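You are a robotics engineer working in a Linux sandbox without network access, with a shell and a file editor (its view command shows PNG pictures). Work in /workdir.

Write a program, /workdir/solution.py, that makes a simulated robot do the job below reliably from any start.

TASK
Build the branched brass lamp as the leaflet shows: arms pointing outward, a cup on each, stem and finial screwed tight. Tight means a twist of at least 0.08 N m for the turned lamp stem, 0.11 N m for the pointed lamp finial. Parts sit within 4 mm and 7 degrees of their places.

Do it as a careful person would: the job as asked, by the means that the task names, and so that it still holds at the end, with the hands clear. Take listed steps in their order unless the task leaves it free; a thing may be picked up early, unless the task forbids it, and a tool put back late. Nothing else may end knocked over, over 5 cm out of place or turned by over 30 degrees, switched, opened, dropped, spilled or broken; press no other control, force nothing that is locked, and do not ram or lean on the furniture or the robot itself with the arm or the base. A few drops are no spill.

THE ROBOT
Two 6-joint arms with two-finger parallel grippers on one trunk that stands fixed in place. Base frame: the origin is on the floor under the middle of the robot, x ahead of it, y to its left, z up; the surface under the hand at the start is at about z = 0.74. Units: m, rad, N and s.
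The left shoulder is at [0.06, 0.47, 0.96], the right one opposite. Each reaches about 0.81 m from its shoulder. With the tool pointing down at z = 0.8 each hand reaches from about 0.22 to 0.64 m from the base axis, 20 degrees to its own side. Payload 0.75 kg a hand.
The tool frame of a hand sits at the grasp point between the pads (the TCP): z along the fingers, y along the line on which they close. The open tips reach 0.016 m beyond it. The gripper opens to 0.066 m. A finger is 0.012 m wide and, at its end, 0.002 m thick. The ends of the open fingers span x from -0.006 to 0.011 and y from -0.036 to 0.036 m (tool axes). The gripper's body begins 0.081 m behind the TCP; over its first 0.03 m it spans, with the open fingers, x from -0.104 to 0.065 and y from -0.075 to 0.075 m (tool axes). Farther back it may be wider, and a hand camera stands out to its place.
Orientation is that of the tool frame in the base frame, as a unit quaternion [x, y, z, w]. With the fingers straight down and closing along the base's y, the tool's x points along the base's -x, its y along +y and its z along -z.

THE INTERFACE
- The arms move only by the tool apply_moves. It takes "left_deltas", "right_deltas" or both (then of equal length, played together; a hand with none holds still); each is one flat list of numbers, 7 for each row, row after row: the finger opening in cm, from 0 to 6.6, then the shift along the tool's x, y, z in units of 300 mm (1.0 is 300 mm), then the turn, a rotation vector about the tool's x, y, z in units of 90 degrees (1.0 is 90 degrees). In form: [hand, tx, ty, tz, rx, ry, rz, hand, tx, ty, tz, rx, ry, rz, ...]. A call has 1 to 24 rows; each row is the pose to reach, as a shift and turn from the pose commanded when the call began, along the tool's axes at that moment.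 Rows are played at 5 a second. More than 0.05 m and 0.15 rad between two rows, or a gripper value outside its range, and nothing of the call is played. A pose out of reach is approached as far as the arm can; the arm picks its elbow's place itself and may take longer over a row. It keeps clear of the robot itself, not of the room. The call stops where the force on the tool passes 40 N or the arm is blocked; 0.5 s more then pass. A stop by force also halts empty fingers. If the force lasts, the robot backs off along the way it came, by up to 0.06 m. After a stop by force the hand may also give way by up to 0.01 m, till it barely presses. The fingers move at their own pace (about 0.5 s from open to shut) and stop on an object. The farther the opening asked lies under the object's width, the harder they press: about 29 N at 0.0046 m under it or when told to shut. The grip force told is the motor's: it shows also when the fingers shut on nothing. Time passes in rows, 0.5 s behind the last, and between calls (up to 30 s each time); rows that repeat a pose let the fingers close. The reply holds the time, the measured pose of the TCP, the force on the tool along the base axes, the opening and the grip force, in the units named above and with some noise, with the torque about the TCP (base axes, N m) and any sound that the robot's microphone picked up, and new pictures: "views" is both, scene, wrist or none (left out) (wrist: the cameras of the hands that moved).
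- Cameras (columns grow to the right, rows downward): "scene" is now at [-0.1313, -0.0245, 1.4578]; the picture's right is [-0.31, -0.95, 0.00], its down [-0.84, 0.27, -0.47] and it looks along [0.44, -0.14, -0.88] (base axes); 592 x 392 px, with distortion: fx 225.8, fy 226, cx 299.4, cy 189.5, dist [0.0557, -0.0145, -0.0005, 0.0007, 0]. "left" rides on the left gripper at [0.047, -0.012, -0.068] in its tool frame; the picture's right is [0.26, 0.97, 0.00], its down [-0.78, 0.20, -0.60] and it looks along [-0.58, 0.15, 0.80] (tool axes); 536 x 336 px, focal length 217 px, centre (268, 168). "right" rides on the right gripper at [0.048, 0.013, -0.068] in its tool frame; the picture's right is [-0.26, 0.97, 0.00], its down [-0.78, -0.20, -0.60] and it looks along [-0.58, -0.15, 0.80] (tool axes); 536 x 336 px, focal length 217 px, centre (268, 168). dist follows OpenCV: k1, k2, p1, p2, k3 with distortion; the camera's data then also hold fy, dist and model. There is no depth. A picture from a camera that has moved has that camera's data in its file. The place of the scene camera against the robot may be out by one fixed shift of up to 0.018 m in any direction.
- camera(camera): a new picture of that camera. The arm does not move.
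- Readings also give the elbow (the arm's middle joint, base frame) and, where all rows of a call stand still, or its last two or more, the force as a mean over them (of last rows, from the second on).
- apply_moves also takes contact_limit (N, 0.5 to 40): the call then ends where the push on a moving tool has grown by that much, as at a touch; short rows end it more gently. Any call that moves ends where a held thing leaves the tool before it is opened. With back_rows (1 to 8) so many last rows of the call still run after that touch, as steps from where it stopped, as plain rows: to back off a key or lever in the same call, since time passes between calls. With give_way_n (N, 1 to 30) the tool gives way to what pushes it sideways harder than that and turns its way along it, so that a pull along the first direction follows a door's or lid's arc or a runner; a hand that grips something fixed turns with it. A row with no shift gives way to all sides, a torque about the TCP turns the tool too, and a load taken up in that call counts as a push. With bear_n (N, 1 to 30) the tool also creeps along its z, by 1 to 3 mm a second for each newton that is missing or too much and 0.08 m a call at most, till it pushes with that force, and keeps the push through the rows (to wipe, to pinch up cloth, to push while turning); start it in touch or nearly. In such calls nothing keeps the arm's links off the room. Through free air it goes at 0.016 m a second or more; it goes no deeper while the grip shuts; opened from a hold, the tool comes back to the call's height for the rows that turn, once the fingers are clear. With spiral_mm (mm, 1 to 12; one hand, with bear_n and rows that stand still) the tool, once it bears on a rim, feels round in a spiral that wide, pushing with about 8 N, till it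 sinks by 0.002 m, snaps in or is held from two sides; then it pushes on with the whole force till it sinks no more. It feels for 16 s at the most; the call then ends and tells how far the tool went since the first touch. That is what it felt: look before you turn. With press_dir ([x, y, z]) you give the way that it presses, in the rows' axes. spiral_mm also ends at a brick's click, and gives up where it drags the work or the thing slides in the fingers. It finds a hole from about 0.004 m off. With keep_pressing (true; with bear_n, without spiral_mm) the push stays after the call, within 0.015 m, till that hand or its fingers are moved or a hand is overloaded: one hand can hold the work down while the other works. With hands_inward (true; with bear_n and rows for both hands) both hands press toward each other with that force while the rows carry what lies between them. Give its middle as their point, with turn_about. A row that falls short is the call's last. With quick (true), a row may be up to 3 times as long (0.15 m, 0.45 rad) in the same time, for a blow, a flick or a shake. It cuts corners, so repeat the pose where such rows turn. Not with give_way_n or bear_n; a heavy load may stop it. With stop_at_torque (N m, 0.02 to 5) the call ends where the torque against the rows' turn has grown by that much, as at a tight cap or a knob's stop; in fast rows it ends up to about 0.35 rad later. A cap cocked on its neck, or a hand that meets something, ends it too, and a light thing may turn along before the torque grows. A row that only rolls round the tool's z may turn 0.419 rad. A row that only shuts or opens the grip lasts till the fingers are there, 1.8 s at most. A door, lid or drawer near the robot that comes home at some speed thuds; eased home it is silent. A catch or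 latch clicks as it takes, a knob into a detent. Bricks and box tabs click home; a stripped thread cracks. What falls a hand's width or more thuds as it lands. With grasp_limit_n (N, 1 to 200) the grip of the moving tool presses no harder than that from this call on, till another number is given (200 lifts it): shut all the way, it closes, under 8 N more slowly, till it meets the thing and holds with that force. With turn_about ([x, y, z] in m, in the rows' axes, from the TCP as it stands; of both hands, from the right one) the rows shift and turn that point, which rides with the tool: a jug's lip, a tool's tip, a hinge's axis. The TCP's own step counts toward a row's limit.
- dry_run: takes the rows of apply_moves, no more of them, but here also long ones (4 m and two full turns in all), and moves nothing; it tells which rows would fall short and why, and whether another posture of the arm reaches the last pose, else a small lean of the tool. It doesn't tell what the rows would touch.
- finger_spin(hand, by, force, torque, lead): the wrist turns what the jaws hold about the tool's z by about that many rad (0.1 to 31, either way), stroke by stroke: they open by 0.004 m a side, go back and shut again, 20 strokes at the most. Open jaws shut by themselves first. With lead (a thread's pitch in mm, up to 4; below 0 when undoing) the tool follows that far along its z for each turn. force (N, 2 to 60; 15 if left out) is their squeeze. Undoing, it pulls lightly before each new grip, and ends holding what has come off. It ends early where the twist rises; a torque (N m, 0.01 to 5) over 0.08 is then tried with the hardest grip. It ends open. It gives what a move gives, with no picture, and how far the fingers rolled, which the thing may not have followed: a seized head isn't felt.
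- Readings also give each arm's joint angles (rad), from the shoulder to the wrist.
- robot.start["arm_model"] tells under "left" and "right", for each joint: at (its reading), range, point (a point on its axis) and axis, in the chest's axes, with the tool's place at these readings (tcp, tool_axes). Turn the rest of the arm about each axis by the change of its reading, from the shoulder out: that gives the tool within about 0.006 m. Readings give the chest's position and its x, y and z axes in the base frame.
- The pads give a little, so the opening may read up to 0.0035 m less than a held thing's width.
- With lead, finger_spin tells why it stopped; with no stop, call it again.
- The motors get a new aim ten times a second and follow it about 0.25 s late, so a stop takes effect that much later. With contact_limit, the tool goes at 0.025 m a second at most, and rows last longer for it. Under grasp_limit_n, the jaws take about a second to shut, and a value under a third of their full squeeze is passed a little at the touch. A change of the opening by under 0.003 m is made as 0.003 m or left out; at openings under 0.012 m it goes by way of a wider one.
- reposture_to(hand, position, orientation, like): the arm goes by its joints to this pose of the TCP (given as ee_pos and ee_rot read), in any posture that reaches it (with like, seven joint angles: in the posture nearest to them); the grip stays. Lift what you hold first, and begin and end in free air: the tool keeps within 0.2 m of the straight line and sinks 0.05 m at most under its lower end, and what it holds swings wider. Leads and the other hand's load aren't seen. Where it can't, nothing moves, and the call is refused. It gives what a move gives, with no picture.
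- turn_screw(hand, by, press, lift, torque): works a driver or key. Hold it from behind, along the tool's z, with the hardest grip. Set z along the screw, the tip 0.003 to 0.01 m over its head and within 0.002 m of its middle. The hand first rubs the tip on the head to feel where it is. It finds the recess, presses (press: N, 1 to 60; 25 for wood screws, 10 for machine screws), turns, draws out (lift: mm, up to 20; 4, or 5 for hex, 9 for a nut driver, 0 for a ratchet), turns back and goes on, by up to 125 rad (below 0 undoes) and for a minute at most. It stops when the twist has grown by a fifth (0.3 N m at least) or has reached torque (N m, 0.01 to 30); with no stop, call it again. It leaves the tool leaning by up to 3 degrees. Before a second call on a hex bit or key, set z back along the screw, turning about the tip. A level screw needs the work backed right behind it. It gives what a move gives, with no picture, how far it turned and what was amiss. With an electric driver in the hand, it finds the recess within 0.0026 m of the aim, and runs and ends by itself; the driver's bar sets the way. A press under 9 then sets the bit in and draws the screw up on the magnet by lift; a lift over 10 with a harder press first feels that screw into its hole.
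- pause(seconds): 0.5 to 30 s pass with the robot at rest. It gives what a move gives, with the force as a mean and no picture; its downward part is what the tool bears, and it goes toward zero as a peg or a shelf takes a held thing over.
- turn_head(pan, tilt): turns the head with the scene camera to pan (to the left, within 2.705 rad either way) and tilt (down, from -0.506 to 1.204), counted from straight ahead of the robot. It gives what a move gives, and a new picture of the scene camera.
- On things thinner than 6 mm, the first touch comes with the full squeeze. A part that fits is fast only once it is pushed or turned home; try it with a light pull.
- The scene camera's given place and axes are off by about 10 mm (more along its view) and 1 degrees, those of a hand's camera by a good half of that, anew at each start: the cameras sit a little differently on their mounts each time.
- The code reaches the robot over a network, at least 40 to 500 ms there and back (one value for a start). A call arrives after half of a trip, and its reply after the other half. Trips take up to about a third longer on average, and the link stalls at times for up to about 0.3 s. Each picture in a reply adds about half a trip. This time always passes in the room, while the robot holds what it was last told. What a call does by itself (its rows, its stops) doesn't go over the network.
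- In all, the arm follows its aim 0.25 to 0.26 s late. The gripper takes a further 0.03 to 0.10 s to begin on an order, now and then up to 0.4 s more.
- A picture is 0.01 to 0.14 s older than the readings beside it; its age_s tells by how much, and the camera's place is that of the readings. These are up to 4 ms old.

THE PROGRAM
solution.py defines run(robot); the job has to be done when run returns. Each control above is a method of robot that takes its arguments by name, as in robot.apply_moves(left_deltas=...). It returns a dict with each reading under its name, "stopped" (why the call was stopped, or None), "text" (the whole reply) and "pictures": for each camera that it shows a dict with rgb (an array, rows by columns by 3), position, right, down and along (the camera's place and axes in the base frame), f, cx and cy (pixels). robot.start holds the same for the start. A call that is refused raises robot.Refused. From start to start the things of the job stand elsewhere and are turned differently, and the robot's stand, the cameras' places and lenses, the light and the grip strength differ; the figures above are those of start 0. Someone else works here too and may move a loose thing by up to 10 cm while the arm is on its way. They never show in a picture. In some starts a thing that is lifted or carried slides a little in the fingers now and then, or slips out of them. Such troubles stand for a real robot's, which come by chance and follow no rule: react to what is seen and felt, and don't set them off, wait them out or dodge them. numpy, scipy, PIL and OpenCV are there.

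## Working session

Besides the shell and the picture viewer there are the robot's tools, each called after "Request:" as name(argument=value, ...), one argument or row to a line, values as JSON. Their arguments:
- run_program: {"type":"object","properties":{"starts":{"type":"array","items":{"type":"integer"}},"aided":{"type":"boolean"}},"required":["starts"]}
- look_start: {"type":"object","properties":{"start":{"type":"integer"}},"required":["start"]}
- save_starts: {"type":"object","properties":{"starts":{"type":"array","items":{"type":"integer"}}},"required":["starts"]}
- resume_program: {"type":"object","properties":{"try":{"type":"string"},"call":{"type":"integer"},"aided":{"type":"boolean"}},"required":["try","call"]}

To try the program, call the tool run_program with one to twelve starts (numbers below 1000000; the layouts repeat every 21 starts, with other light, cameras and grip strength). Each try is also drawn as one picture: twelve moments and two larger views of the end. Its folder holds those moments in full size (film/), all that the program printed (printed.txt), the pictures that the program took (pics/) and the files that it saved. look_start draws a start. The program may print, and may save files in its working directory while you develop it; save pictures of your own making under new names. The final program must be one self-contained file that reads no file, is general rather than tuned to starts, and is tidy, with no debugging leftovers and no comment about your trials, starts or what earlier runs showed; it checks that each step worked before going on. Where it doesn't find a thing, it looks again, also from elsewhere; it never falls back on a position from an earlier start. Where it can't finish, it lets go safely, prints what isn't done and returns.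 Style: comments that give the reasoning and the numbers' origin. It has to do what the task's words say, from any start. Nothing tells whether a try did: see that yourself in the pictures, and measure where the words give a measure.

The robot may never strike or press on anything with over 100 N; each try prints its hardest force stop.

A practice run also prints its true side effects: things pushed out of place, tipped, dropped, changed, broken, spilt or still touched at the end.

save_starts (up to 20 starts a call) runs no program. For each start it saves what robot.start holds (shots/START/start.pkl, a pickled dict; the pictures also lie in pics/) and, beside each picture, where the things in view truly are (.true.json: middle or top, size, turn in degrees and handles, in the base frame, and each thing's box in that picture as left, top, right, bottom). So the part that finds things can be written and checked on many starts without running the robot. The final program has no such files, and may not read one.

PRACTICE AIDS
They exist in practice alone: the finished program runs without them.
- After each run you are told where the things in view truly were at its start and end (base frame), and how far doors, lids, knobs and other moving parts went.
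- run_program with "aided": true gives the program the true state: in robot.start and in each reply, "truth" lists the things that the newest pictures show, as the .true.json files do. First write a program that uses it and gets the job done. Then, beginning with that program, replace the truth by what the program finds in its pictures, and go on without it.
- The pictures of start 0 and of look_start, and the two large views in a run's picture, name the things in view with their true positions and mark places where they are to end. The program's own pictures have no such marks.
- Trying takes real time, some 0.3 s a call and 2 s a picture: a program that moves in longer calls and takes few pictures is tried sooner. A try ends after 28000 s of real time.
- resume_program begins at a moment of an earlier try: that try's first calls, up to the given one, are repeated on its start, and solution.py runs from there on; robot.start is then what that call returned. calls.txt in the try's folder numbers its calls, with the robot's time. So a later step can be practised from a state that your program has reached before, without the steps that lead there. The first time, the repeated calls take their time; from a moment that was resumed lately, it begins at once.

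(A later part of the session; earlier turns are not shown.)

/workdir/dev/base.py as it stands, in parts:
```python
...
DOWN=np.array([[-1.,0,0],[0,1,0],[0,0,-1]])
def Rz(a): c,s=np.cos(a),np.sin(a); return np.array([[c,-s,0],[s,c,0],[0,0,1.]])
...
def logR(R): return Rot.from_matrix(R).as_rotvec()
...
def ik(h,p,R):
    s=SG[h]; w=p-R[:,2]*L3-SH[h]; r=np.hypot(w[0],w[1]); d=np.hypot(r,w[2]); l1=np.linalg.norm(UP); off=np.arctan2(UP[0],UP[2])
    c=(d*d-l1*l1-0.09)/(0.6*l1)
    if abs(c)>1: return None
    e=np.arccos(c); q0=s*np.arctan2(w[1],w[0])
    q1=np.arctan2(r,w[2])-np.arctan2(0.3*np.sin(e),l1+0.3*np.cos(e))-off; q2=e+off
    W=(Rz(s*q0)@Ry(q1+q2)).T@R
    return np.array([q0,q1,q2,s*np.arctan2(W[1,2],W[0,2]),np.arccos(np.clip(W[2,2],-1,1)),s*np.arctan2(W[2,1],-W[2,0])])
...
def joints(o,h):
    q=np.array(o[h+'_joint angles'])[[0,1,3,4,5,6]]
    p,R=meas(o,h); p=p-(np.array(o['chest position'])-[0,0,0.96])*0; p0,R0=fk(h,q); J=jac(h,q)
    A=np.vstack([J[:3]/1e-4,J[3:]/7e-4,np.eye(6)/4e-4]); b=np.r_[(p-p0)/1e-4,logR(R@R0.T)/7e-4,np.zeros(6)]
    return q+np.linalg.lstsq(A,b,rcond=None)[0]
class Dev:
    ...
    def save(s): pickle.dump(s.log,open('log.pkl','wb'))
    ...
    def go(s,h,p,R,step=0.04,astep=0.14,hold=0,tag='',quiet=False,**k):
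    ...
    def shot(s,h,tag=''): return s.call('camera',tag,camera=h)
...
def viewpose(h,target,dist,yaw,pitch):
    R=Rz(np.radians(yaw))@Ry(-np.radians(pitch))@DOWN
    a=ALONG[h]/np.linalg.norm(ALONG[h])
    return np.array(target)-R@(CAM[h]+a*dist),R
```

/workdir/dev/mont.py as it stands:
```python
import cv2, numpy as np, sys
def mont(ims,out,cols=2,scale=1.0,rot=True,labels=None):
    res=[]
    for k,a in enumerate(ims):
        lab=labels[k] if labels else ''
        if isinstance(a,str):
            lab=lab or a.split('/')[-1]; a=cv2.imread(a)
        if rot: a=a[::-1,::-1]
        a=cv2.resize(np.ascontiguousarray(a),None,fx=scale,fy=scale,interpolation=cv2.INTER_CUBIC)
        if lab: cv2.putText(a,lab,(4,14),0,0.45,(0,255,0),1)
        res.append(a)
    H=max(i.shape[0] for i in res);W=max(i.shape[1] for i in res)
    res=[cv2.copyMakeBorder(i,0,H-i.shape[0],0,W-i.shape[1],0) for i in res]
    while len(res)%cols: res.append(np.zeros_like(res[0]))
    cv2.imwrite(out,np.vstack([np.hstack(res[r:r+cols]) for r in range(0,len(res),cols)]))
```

View /workdir/view/a.png

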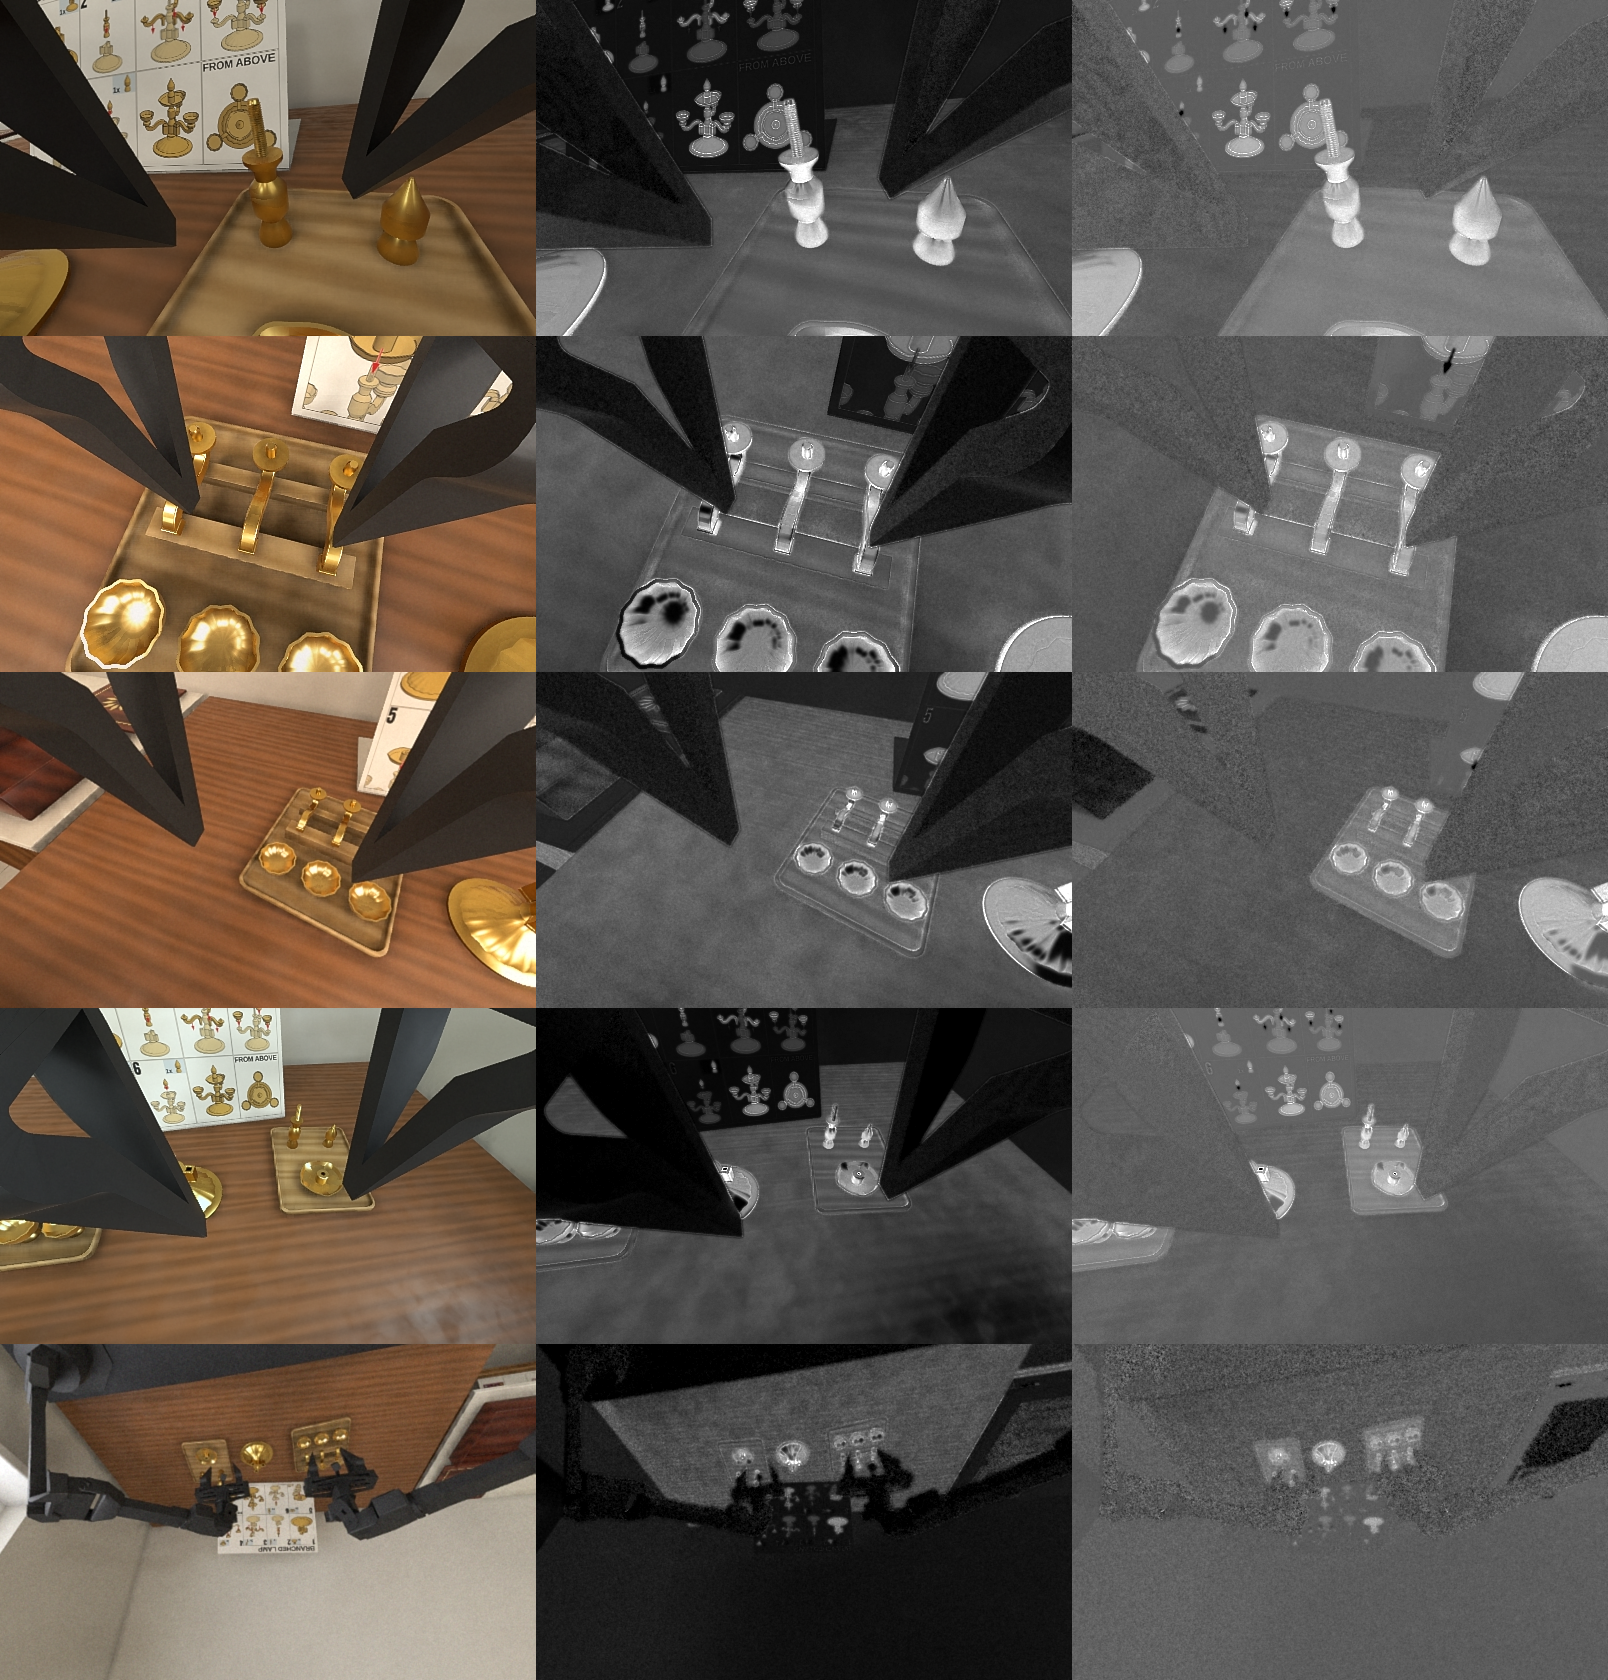

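```bash
cd /workdir; cat > dev/vis0.py <<'E'
import numpy as np, cv2
from scipy.spatial.transform import Rotation as Rot
from scipy.ndimage import map_coordinates

def pose(p=(0,0,0),R=np.eye(3)):
    T=np.eye(4); T[:3,:3]=R; T[:3,3]=p; return T
def inv(T):
    return pose(-T[:3,:3].T@T[:3,3],T[:3,:3].T)
def carry(T,X): return X@T[:3,:3].T+T[:3,3]
def twist(d): return pose(d[:3],Rot.from_rotvec(d[3:]).as_matrix())
def untwist(T): return np.r_[T[:3,3],Rot.from_matrix(T[:3,:3]).as_rotvec()]
def unit(v): return v/np.maximum(np.linalg.norm(v,axis=-1,keepdims=True),1e-12)

class Mesh:
    def __init__(s,*lofts,sharp=30):
        V=[];Q=[];E=[];EF=[];nv=nq=0
        for rings in lofts:
            K,n,_=rings.shape
            k,i=[a.ravel() for a in np.mgrid[:K-1,:n]]; j=(i+1)%n
            V.append(rings.reshape(-1,3)/1000)
            Q.append(nv+np.c_[k*n+i,k*n+j,(k+1)*n+j,(k+1)*n+i])
            E.append(nv+np.c_[k*n+j,(k+1)*n+j]); EF.append(nq+np.c_[k*n+i,k*n+j])
            m=k>0
            E.append(nv+np.c_[k*n+i,k*n+j][m]); EF.append(nq+np.c_[(k-1)*n+i,k*n+i][m])
            nv+=K*n; nq+=(K-1)*n
        s.V,s.Q,s.E,s.EF=[np.concatenate(a) for a in (V,Q,E,EF)]
        C=s.V[s.Q]; s.mid=C.mean(1); s.N=unit(np.cross(C[:,2]-C[:,0],C[:,3]-C[:,1]))
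        s.sharp=(s.N[s.EF[:,0]]*s.N[s.EF[:,1]]).sum(1)<np.cos(np.radians(sharp))
    def facing(s,eye): return ((eye-s.mid)*s.N).sum(1)>0
    def edges(s,eye,f,gap):
        face=s.facing(eye)[s.EF]; rim=face[:,0]!=face[:,1]
        e=np.flatnonzero(rim|(s.sharp&face.all(1)))
        a,b=s.V[s.E[e,0]],s.V[s.E[e,1]]
        px=f*np.linalg.norm(unit(a-eye)-unit(b-eye),axis=1)
        end=np.cumsum(px); at=np.arange(gap/2,end[-1],gap); k=np.searchsorted(end,at)
        t=1-(end[k]-at)/px[k]
        return e[k],t,rim[e[k]]
    def points(s,e,t,V=None):
        V=s.V if V is None else V
        a,b=V[s.E[e,0]],V[s.E[e,1]]
        return a+(b-a)*t[:,None],unit(b-a)
    def hides(s,eye,X,slack=0.0012):
        q=s.Q[s.facing(eye)]; tri=s.V[np.r_[q[:,[0,1,2]],q[:,[0,2,3]]]]-eye
        a,b,c=tri[:,0],tri[:,1],tri[:,2]
        n=np.stack([np.cross(b,a),np.cross(c,b),np.cross(a,c)]); vol=(n[0]*c).sum(1)
        ok=vol>1e-14; n=n[:,ok]; vol=vol[ok]
        d=X-eye; L=np.linalg.norm(d,axis=1); d=d/L[:,None]
        w=[d@m.T for m in n]
        return ((w[0]>0)&(w[1]>0)&(w[2]>0)&((w[0]+w[1]+w[2])*(L-slack)[:,None]>vol)).any(1)

def turned(profile,n=48,at=(0,0),turn=0.,wave=None,lobes=0):
    P=np.array(profile,float); a=turn+np.arange(n)*2*np.pi/n
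    r=P[:,:1]*np.ones(n)
    if wave is not None: r=r+np.outer(wave,np.cos(lobes*(a-turn)))
    return np.stack([at[0]+r*np.cos(a),at[1]+r*np.sin(a),P[:,1:]*np.ones(n)],-1)
def square(profile,at,turn=0.):
    return turned([(r*2**.5,z) for r,z in profile],4,at,turn+np.pi/4)
def block(x0,x1,y0,y1,z0,z1):
    c=np.array([[x0,y0],[x1,y0],[x1,y1],[x0,y1]],float); m=np.tile(c.mean(0),(4,1))
    return np.array([np.c_[xy,np.full(4,z)] for xy,z in((m,z0),(c,z0),(c,z1),(m,z1))])

class Picture:
    def __init__(s,pic):
        s.rgb=pic['rgb']; s.f=pic['f']; s.c=np.array([pic['cx'],pic['cy']])-0.5
        U,_,Vt=np.linalg.svd(np.array([pic['right'],pic['down'],pic['along']]).T)
        s.T=pose(pic['position'],U@Vt)
        g=cv2.GaussianBlur(s.rgb.astype(np.float32),(0,0),0.7); x=np.log(g+12)
        s.yellow=2*x[...,1]-x[...,0]-x[...,2]
        s.feat=np.stack([np.sqrt(g.mean(2)+4)/8,s.yellow*1.2,(x[...,2]-x[...,0])*0.6],-1)
        s.free=np.ones(s.rgb.shape[:2],bool)
    def project(s,X): return X[...,:2]/X[...,2:]*s.f+s.c
    def inside(s,uv,m=3):
        H,W=s.free.shape; ok=(uv[:,0]>m)&(uv[:,0]<W-1-m)&(uv[:,1]>m)&(uv[:,1]<H-1-m)
        i=np.rint(uv[ok]).astype(int); ok[ok]=s.free[i[:,1],i[:,0]]; return ok
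    def sample(s,img,uv):
        sh=uv.shape[:-1]; u=uv.reshape(sh[0],-1,2).astype(np.float32)
        return cv2.remap(img,u,None,cv2.INTER_LINEAR,borderMode=cv2.BORDER_REPLICATE).reshape(sh+img.shape[2:])
    def seek(s,uv,nrm,reach):
        o=np.arange(-np.ceil(reach)-1,np.ceil(reach)+1.1,0.5); tan=nrm[:,::-1]*[1,-1]
        P=uv[:,None,None]+o[None,:,None,None]*nrm[:,None,None]+np.array([-1,0,1.])[None,None,:,None]*tan[:,None,None]
        F=s.sample(s.feat,P).mean(2); G=np.linalg.norm(F[:,2:]-F[:,:-2],axis=2); o=o[1:-1]
        peak=(G[:,1:-1]>=G[:,:-2])&(G[:,1:-1]>G[:,2:])
        val=np.minimum(G[:,1:-1],0.15)*peak*np.exp(-0.5*(o[1:-1]/(0.6*reach))**2)
        k=val.argmax(1)+1; i=np.arange(len(k)); a,b,c=G[i,k-1],G[i,k],G[i,k+1]
        off=o[k]+0.25*(a-c)/np.minimum(a-2*b+c,-1e-9)
        w=np.clip((b-0.02)/0.06,0,1)*(val.max(1)>0)
        return np.where(w>0,off,0),w

def outline(pic,scene,gap=3.0):
    """scene: list of (mesh, T camera<-mesh)"""
    out=[]
    for mesh,T in scene:
        eye=inv(T)[:3,3]; e,t,rim=mesh.edges(eye,pic.f,gap)
        X,D=mesh.points(e,t); C=carry(T,X); ok=C[:,2]>0.02
        ok[ok]=pic.inside(pic.project(C[ok]))
        for m2,T2 in scene:
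            if ok.any(): I=inv(T2); ok[ok]=~m2.hides(I[:3,3],carry(I,C[ok]))
        C=C[ok]; uv=pic.project(C); tan=unit(pic.project(C+D[ok]@T[:3,:3].T*1e-4)-uv)
        out.append(dict(e=e[ok],t=t[ok],rim=rim[ok],X=X[ok],uv=uv,n=tan[:,::-1]*[1,-1]))
    return out
def draw(pic,scene,scale=3,crop=True,gap=1.5,pad=15):
    O=outline(pic,scene,gap); uv=np.concatenate([o['uv'] for o in O]); rim=np.concatenate([o['rim'] for o in O])
    im=pic.rgb[...,::-1]; lo=np.zeros(2,int)
    if crop and len(uv):
        lo=np.maximum(uv.min(0).astype(int)-pad,0); hi=uv.max(0).astype(int)+pad; im=im[lo[1]:hi[1],lo[0]:hi[0]]
    if scale<0: scale=-scale/max(im.shape[:2])
    im=cv2.resize(np.ascontiguousarray(im),None,fx=scale,fy=scale,interpolation=cv2.INTER_CUBIC)
    for p,r in zip(uv,rim):
        q=np.rint((p-lo+0.5)*scale-0.5).astype(int); cv2.rectangle(im,(q[0],q[1]),(q[0]+1,q[1]),(255,255,0) if r else (255,0,255),-1)
    return im
E
cat > dev/e3.py <<'E'
def run(robot):
    d=Dev(robot)
    try:
        def view(h,target,dist,yaw,pitch,tag):
            p,R=viewpose(h,target,dist,yaw,pitch)
            q=ik(h,p,R)
            if q is None or q[2]<0.45 or abs(q[5])>2.9 or q[4]<0.35 or p[2]<0.785:
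                print('skip',tag,yaw,pitch); return
            p0,R0=d.cmd[h]
            if np.linalg.norm(logR(R0.T@R))>0.7 and p0[2]<0.87: d.go(h,p0+[-0.02,0,0.05],R0,quiet=True)
            d.go(h,p,R,tag=tag,hold=1,quiet=True); d.shot(h,tag)
        d.go('left',[0.35,0.35,1.0],DOWN)
        F=[0.445,-0.034,0.80]
        for a in [(0.15,0,0),(0.13,45,-15),(0.12,45,10),(0.115,45,35),(0.13,90,25),(0.15,90,0),(0.12,0,30),(0.14,-30,10),(0.18,-60,0),(0.2,20,10),(0.25,45,20)]:
            view('right',F,*a,'foot')
        d.go('right',[0.42,-0.25,0.92],DOWN)
        for a in [(0.15,30,25),(0.12,20,35),(0.13,60,15),(0.13,0,20)]:
            view('right',[0.543,-0.225,0.80],*a,'stem')
        for a in [(0.12,30,25),(0.11,0,25),(0.12,60,20)]:
            view('right',[0.538,-0.305,0.78],*a,'finial')
        for a in [(0.12,0,-20),(0.12,60,0),(0.12,30,35),(0.13,120,10)]:
            view('right',[0.441,-0.259,0.756],*a,'dish')
        for a in [(0.26,0,0),(0.26,60,0),(0.26,120,-10)]:
            view('right',[0.483,-0.262,0.75],*a,'tray2')
        d.go('right',[0.35,-0.35,1.0],DOWN)
        for a in [(0.15,-45,10),(0.13,-45,30),(0.2,-20,20),(0.15,-90,20)]:
            view('left',F,*a,'foot')
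        d.go('left',[0.42,0.2,0.92],DOWN)
        for a in [(0.26,0,0),(0.26,-60,0),(0.26,-120,-10)]:
            view('left',[0.489,0.195,0.75],*a,'tray1')
        for a in [(0.11,-140,15),(0.11,-105,35),(0.105,-75,35),(0.11,-45,15),(0.11,0,10),(0.11,0,-15),(0.12,45,0)]:
            view('left',[0.526,0.252,0.78],*a,'arm')
        for a in [(0.11,0,-25),(0.11,0,20),(0.11,-45,35),(0.10,-90,45)]:
            view('left',[0.426,0.254,0.765],*a,'cup')
        d.go('left',[0.35,0.35,1.0],DOWN)
    finally:
        d.save()
E
cat dev/base.py dev/e3.py > solution.py
```

```text
(no output)
```

Request:
run_program(
  starts=[0],
  aided=true,
)

```text
start 0: the program ran to its end; ended at 131 s after 85 calls; force stops 0; side effects: none; picture: runs/005_start0/film.png
truly, at the start (base frame, m): brass lamp foot middle [0.445, -0.034, 0.783], turned -77.0 degrees; curved lamp arm middle [0.526, 0.252, 0.773], turned 3.0 degrees; small lamp cup middle [0.426, 0.254, 0.76], turned -87.0 degrees; curved lamp arm middle [0.529, 0.197, 0.773], turned 3.0 degrees; small lamp cup middle [0.429, 0.192, 0.76], turned -87.0 degrees; curved lamp arm middle [0.531, 0.142, 0.773], turned 3.0 degrees; small lamp cup middle [0.432, 0.131, 0.76], turned -87.0 degrees; five-spout lamp dish middle [0.441, -0.259, 0.756], turned -94.0 degrees; turned lamp stem middle [0.543, -0.225, 0.795], turned -94.0 degrees; pointed lamp finial middle [0.538, -0.305, 0.772], turned -94.0 degrees; lamp arm tray middle [0.489, 0.195, 0.753], turned -87.0 degrees; lamp stem tray middle [0.483, -0.262, 0.748], turned -94.0 degrees
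truly, at the end (base frame, m): brass lamp foot middle [0.445, -0.034, 0.783], turned -77.0 degrees; curved lamp arm middle [0.52, 0.24, 0.773], turned 5.0 degrees; small lamp cup middle [0.421, 0.24, 0.76], turned -86.0 degrees; curved lamp arm middle [0.525, 0.186, 0.773], turned 5.0 degrees; small lamp cup middle [0.426, 0.178, 0.76], turned -86.0 degrees; curved lamp arm middle [0.529, 0.131, 0.773], turned 5.0 degrees; small lamp cup middle [0.43, 0.117, 0.76], turned -86.0 degrees; five-spout lamp dish middle [0.441, -0.259, 0.756], turned -94.0 degrees; turned lamp stem middle [0.543, -0.225, 0.795], turned -94.0 degrees; pointed lamp finial middle [0.538, -0.305, 0.772], turned -94.0 degrees; lamp stem tray middle [0.483, -0.262, 0.748], turned -94.0 degrees; lamp arm tray middle [0.485, 0.183, 0.753], turned -85.0 degrees
 left t 1.9 err mm [-0.1 -1.7 -2.9] deg [0.  0.7 0.2] F [5.7, -2.3, 1.8] T [0.13, 0.13, 0.05] w 0.0659 None
skip foot 45 -15
skip foot 45 35
skip foot -60 0
 right t 32.6 err mm [-1.7 -2.  -1.5] deg [0.5 0.  0.3] F [-5.3, -3.6, -0.4] T [0.03, -0.15, 0.03] w 0.0659 None
skip stem 20 35
skip finial 30 25
skip dish 60 0
skip dish 30 35
 right t 76.3 err mm [ 2.4 -1.2 -2.6] deg [0.5 0.5 0.3] F [5.6, 1.4, 0.5] T [-0.01, -0.18, 0.01] w 0.0659 None
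 left t 92.4 err mm [ 0.2 -3.8 -5.9] deg [ 0.1  0.6 -0.3] F [5.9, -5.3, -1.2] T [-0.11, -0.09, -0.01] w 0.0659 None
skip cup 0 20
skip cup -45 35
skip cup -90 45
 left t 130.4 err mm [ 3.3 -4.6 -1.3] deg [-0.6  0.5 -0.2] F [5.6, -2.6, 0.2] T [-0.13, -0.13, -0.01] w 0.0659 None
```

```bash
cd /workdir; cat > dev/ld.py <<'E'
import pickle, sys, json
sys.path.insert(0,'/workdir/dev')
from mont import *
from vis0 import *
import base as B
def shots(run):
    L=pickle.load(open(f'/workdir/runs/{run}/log.pkl','rb')); out=[]; last=None
    for n,k,o in L:
        if 'time' in o: last=o
        if n.startswith('camera'):
            h=k['camera']; out.append(dict(tag=n.split(':')[1],h=h,pic=o['pictures'][h],read=last,truth=o.get('truth'),run=run))
    return out
E
python3 - <<'E'
import sys; sys.path.insert(0,'dev')
from ld import *
S=shots('005_start0')
for i,s in enumerate(S):
    t=[(x['centre'],x['yaw']) for x in s['truth'] if x['name']=='curved lamp arm']
    if i>20: print(i,s['tag'],s['read']['left_ee_pos'],t[:1])
mont([s['pic']['rgb'][...,::-1] for s in S],'view/a.png',6,0.6,labels=[f"{i} {s['tag']}" for i,s in enumerate(S)])
E
```

```text
21 foot [0.4341, 0.0234, 0.8365] [([0.526, 0.252, 0.773], 3.0)]
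22 tray1 [0.3845, 0.1664, 0.8906] [([0.526, 0.252, 0.773], 3.0)]
23 tray1 [0.4142, 0.2687, 0.8849] [([0.526, 0.252, 0.773], 3.0)]
24 tray1 [0.5013, 0.274, 0.9055] [([0.526, 0.252, 0.773], 3.0)]
25 arm [0.5377, 0.2652, 0.7952] [([0.526, 0.252, 0.773], 3.0)]
26 arm [0.5296, 0.2741, 0.7899] [([0.525, 0.254, 0.773], 5.0)]
27 arm [0.5155, 0.2707, 0.7762] [([0.525, 0.253, 0.773], 5.0)]
28 arm [0.5037, 0.2689, 0.7847] [([0.52, 0.24, 0.773], 5.0)]
29 arm [0.5035, 0.2457, 0.7981] [([0.52, 0.24, 0.773], 5.0)]
30 arm [0.514, 0.2456, 0.8038] [([0.52, 0.24, 0.773], 5.0)]
31 arm [0.5131, 0.231, 0.7997] [([0.52, 0.24, 0.773], 5.0)]
32 cup [0.4206, 0.2464, 0.7938] [([0.52, 0.24, 0.773], 5.0)]
```

View /workdir/view/a.png

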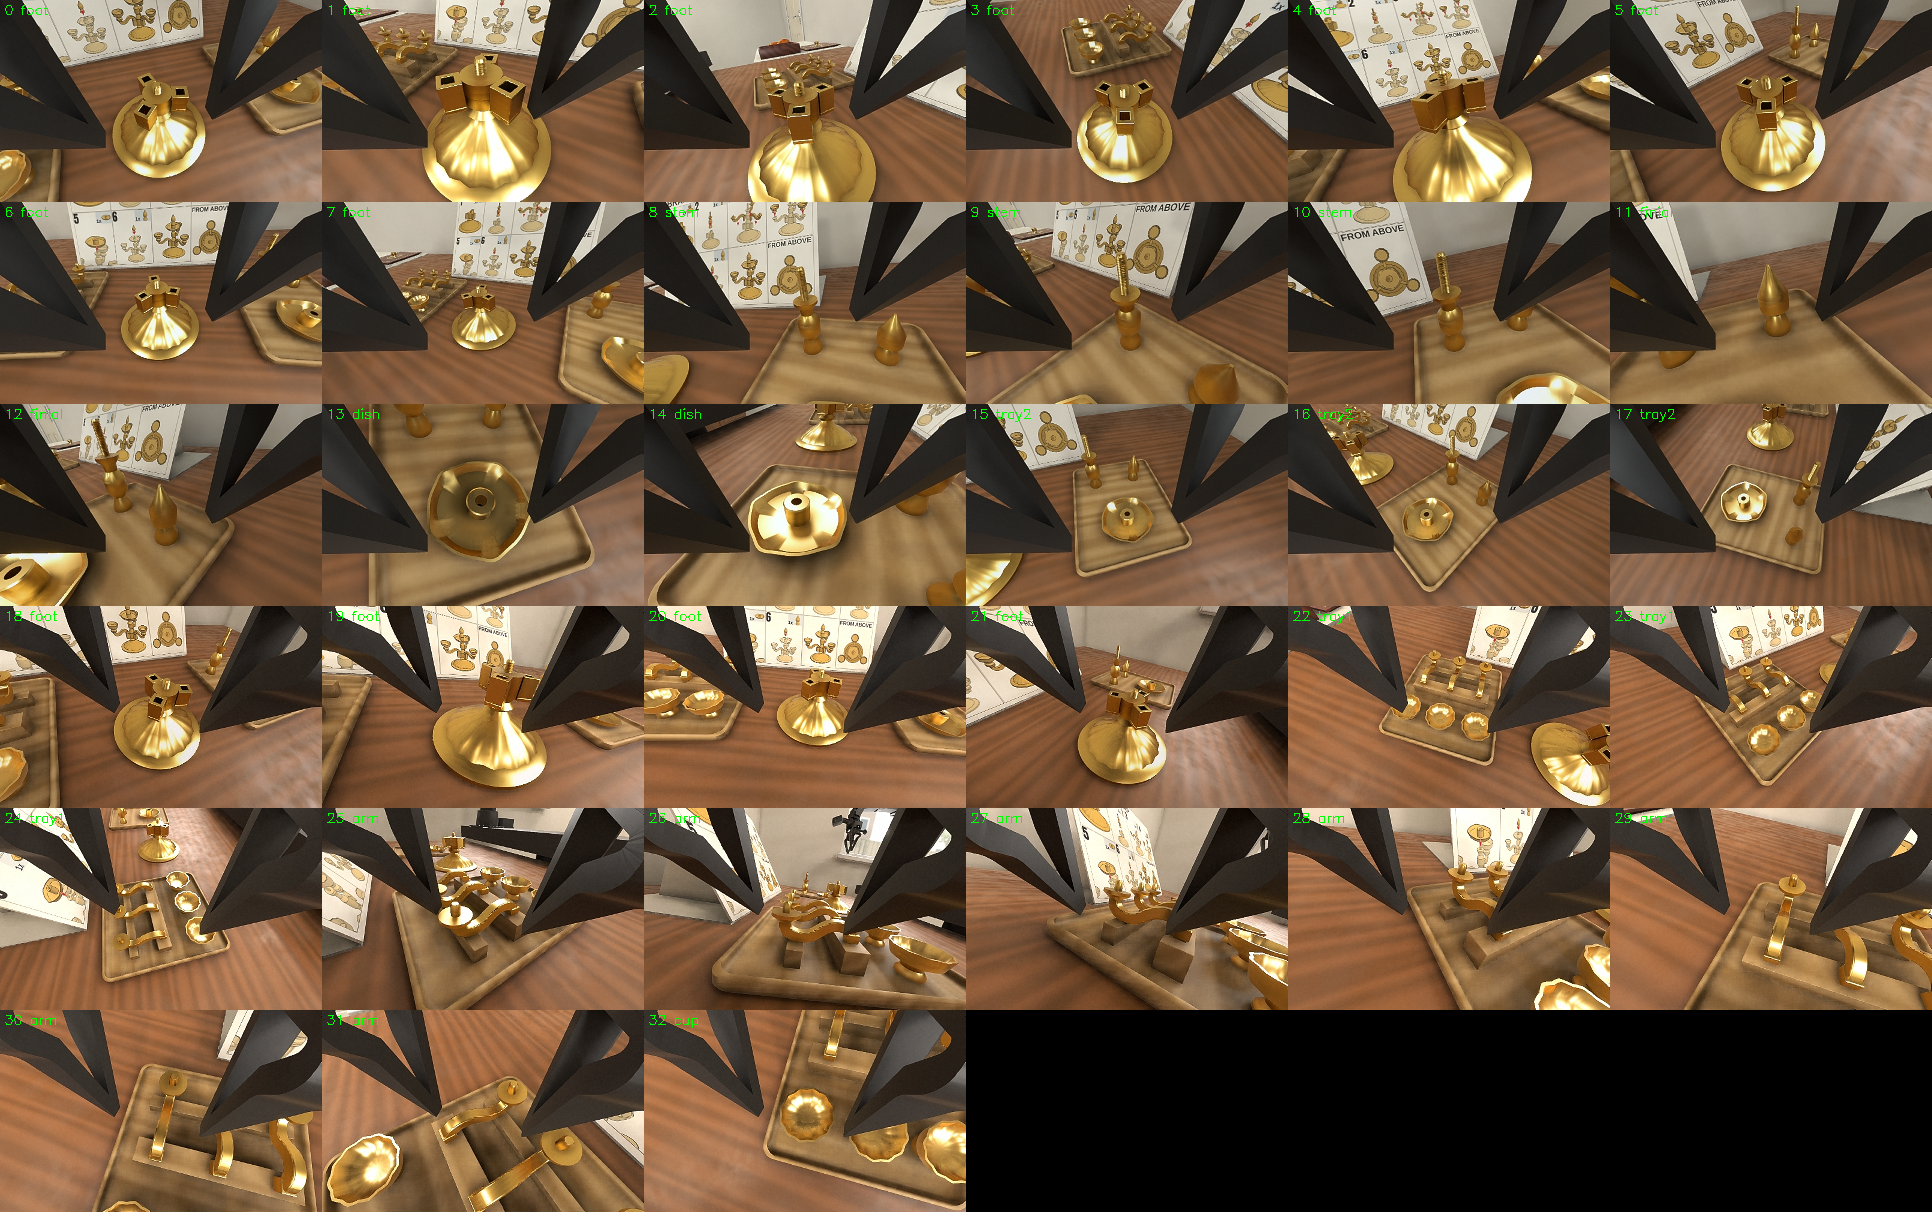

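```bash
cd /workdir; cat > dev/fit0.py <<'E'
from ld import *
from scipy.optimize import least_squares
def crop(s,box,scale,step=10):
    im=s['pic']['rgb'][...,::-1]; x0,y0,x1,y1=box
    a=cv2.resize(np.ascontiguousarray(im[y0:y1,x0:x1]),None,fx=scale,fy=scale,interpolation=cv2.INTER_CUBIC)
    for x in range((x0//step+1)*step,x1,step):
        X=int((x-x0+0.5)*scale); cv2.line(a,(X,0),(X,5),(0,255,0),1)
        if x%(2*step)==0: cv2.putText(a,str(x),(X-12,18),0,0.4,(0,255,0),1)
    for y in range((y0//step+1)*step,y1,step):
        Y=int((y-y0+0.5)*scale); cv2.line(a,(0,Y),(5,Y),(0,255,0),1)
        if y%(2*step)==0: cv2.putText(a,str(y),(7,Y+4),0,0.4,(0,255,0),1)
    return a
def rectify(pic,Tw_cam,origin,ex,ey,rng,ppm):
    """resample the picture on a plane; rng in mm"""
    x0,x1,y0,y1=rng
    xs=np.arange(x0,x1,1/ppm); ys=np.arange(y1,y0,-1/ppm); X,Y=np.meshgrid(xs,ys)
    P=np.array(origin)+X[...,None]*np.array(ex)/1e3+Y[...,None]*np.array(ey)/1e3
    uv=pic.project(carry(inv(Tw_cam),P)).astype(np.float32)
    a=cv2.remap(np.ascontiguousarray(pic.rgb[...,::-1]),uv,None,cv2.INTER_CUBIC)
    for x in range(int(np.ceil(x0/5))*5,int(x1),5):
        u=int((x-x0)*ppm)
        if x%10==0: cv2.putText(a,str(x),(u-8,12),0,0.4,(0,255,0),1)
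        for y in range(int(np.ceil(y0/5))*5,int(y1),5):
            v=int((y1-y)*ppm); cv2.circle(a,(u,v),1,(255,128,0) if (x%10 or y%10) else (0,255,0),-1)
    for y in range(int(np.ceil(y0/10))*10,int(y1),10): cv2.putText(a,str(y),(0,int((y1-y)*ppm)+4),0,0.4,(0,255,0),1)
    return a
def darkmask(pic):
    g=cv2.GaussianBlur(pic.rgb.astype(np.float32),(0,0),1); x=np.log(g+12)
    m=((x[...,2]-x[...,0]<0.3)&(g.mean(2)<105))|(g.mean(2)<30)
    m=cv2.morphologyEx(m.astype(np.uint8),cv2.MORPH_OPEN,np.ones((3,3)))
    n,lab,st,_=cv2.connectedComponentsWithStats(m); m=np.isin(lab,[i for i in range(1,n) if st[i,4]>3000])
    pic.free=cv2.dilate(m.astype(np.uint8),np.ones((7,7)))==0
def shift_search(pic,O,reach):
    uv=np.concatenate([o['uv'] for o in O]); n=np.concatenate([o['n'] for o in O]); w=np.concatenate([np.where(o['rim'],1,0.5) for o in O])
    gx=cv2.Sobel(pic.feat,cv2.CV_32F,1,0)/8; gy=cv2.Sobel(pic.feat,cv2.CV_32F,0,1)/8
    k=np.rint(np.arctan2(n[:,1],n[:,0])/np.pi*12).astype(int)%12
    acc=np.zeros((2*reach+1,)*2,np.float32)
    for b in range(12):
        c,s=np.cos(b*np.pi/12),np.sin(b*np.pi/12)
        G=np.clip(np.linalg.norm(gx*c+gy*s,axis=2)-np.linalg.norm(gy*c-gx*s,axis=2),0,0.06)*pic.free
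        G=np.pad(cv2.GaussianBlur(cv2.dilate(G.astype(np.float32),np.ones((3,3))),(0,0),1),reach)
        for (u,v),ww in zip(np.rint(uv[k==b]).astype(int),w[k==b]): acc+=ww*G[v:v+2*reach+1,u:u+2*reach+1]
    i=np.unravel_index(acc.argmax(),acc.shape); return np.array([i[1],i[0]])-reach
def fitcam(pic,scene,T,reaches=(8,6,4,3,2,2),search=0,sig=(0.01,0.06),Tp=None):
    """scene in world; returns world<-camera"""
    if search:
        O=outline(pic,[(m,inv(T)@W) for m,W in scene]); d=shift_search(pic,O,search)
        T=T@twist(np.r_[0,0,0,d[1]/pic.f,-d[0]/pic.f,0])
    Tp=T if Tp is None else Tp
    for reach in reaches:
        O=outline(pic,[(m,inv(T)@W) for m,W in scene])
        X=np.concatenate([carry(W,o['X']) for o,(m,W) in zip(O,scene)]); uv=np.concatenate([o['uv'] for o in O]); n=np.concatenate([o['n'] for o in O])
        off,w=pic.seek(uv,n,reach); tgt=uv+n*off[:,None]
        res=lambda d: ((pic.project(carry(inv(T@twist(d)),X))-tgt)*n).sum(1)
        r0=res(np.zeros(6)); J=np.array([(res(e*1e-6)-r0)/1e-6 for e in np.eye(6)]).T
        L=np.diag(np.repeat(1/np.array(sig)**2,3)); d=np.zeros(6); e=untwist(inv(Tp)@T)
        for it in range(6):
            ww=w/(1+((r0+J@d)/(0.3*reach))**2)/(reach)**2
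            d=-np.linalg.solve(J.T@(J*ww[:,None])+L,J.T@(ww*r0)+L@e)
        T=T@twist(d)
    r=r0+J@d
    return T,(w*(abs(r)<1)).sum()/len(r)
def W(x,y,z,yaw): return pose([x,y,z],B.Rz(np.radians(yaw)))
def fitdims(build,par,free,views,reaches=(3,2,2,2),sig=1.5):
    """build(par)->list of (mesh,W); views: list of [pic,T]"""
    par=dict(par); p0=dict(par)
    for reach in reaches:
        scene=build(par); alt=[build({**par,k:par[k]+0.01}) for k in free]
        nP=len(free); N=nP+6*len(views); Js=[];rs=[];ws=[]
        for i,v in enumerate(views):
            pic,T=v; O=outline(pic,[(m,inv(T)@Wd) for m,Wd in scene],2)
            pts=lambda sc: np.concatenate([carry(Wd,m.points(o['e'],o['t'])[0]) for o,(m,Wd) in zip(O,sc)])
            X=pts(scene); uv=np.concatenate([o['uv'] for o in O]); n=np.concatenate([o['n'] for o in O])
            off,w=pic.seek(uv,n,reach); tgt=uv+n*off[:,None]
            res=lambda d,X: ((pic.project(carry(inv(T@twist(d)),X))-tgt)*n).sum(1)
            r0=res(np.zeros(6),X); J=np.zeros((len(r0),N))
            J[:,nP+6*i:nP+6*i+6]=np.array([(res(e*1e-6,X)-r0)/1e-6 for e in np.eye(6)]).T
            for j,sc in enumerate(alt): J[:,j]=(res(np.zeros(6),pts(sc))-r0)/0.01
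            Js.append(J); rs.append(r0); ws.append(w)
        J=np.vstack(Js); r0=np.concatenate(rs); w=np.concatenate(ws)
        L=np.diag(np.r_[np.full(nP,1/sig**2),np.tile(np.repeat([1/0.005**2,1/0.03**2],3),len(views))]); e=np.r_[[par[k]-p0[k] for k in free],np.zeros(N-nP)]; d=np.zeros(N)
        for it in range(8):
            ww=w/(1+((r0+J@d)/(0.25*reach))**2)/1.0
            H=J.T@(J*ww[:,None])+L; d=-np.linalg.solve(H,J.T@(ww*r0)+L@e)
        for j,k in enumerate(free): par[k]+=d[j]
        for i,v in enumerate(views): v[1]=v[1]@twist(d[nP+6*i:nP+6*i+6])
    sd=np.sqrt(np.diag(np.linalg.inv(H)))
    print('  '.join(f'{k}={par[k]:.2f}({sd[j]:.2f})' for j,k in enumerate(free)),' inl',(w*(abs(r0+J@d)<0.7)).mean().round(2))
    return par
E
cat > dev/m_foot.py <<'E'
from fit0 import *
S=shots('005_start0'); S=[s for s in S if s['tag']=='foot']
def foot(p):
    L=[turned([(0,0),(p['R'],0),(p['R'],p['h0']),(0,p['h0'])],72),
       turned([(0,2),(p['c0'],p['h0']),(p['c1'],p['z1']),(0,p['z1'])]),
       turned([(0,p['zb']),(p['rh'],p['zb']),(p['rh'],p['zh']),(0,p['zh'])]),
       turned([(0,70),(p['rs'],70),(p['rs'],p['zs']),(0,p['zs'])],24)]
    for k in range(3):
        a=k*2*np.pi/3; at=p['d']*np.array([np.cos(a),np.sin(a)])
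        L.append(square([(0,p['sb']),(p['so'],p['sb']),(p['so'],p['st']),(p['si'],p['st']),(p['si'],p['sb']+3),(0,p['sb']+3)],at,a))
    return [(Mesh(*L),W(0.445,-0.034,0.74,p['yaw']))]
par=dict(R=64,h0=5,c0=50,c1=9,z1=42,zb=50,rh=14,zh=76,rs=4,zs=87,d=22,sb=52,so=7.5,st=76,si=4.5,yaw=13)
if __name__=='__main__':
    out=[]
    for s in S[:6]:
        pic=Picture(s['pic']); darkmask(pic); sc=foot(par)
        T,q=fitcam(pic,sc,pic.T,search=40); print(q,untwist(inv(pic.T)@T))
        out.append(draw(pic,[(m,inv(T)@w) for m,w in sc],-600,gap=2.5))
    mont(out,'/workdir/view/a.png',3,1)
E
cd dev; time python3 m_foot.py
```

```text
0.46399215 [-0.0001 -0.0025  0.0009  0.0171 -0.0316  0.0119]
0.284887 [0.0001 0.0008 0.0009 0.0157 0.041  0.0456]
0.15188448 [ 0.0006 -0.0005  0.0031  0.0822 -0.0326 -0.0047]
0.29293558 [-0.0012 -0.0009  0.0007 -0.0094  0.0152  0.0278]
0.4012051 [ 0.001  -0.0011  0.0011 -0.0032 -0.0178 -0.0008]
0.41587257 [-0.0022  0.0004 -0.006  -0.0171  0.0518  0.0158]
real	0m1.531s
user	0m1.558s
sys	0m0.294s
```

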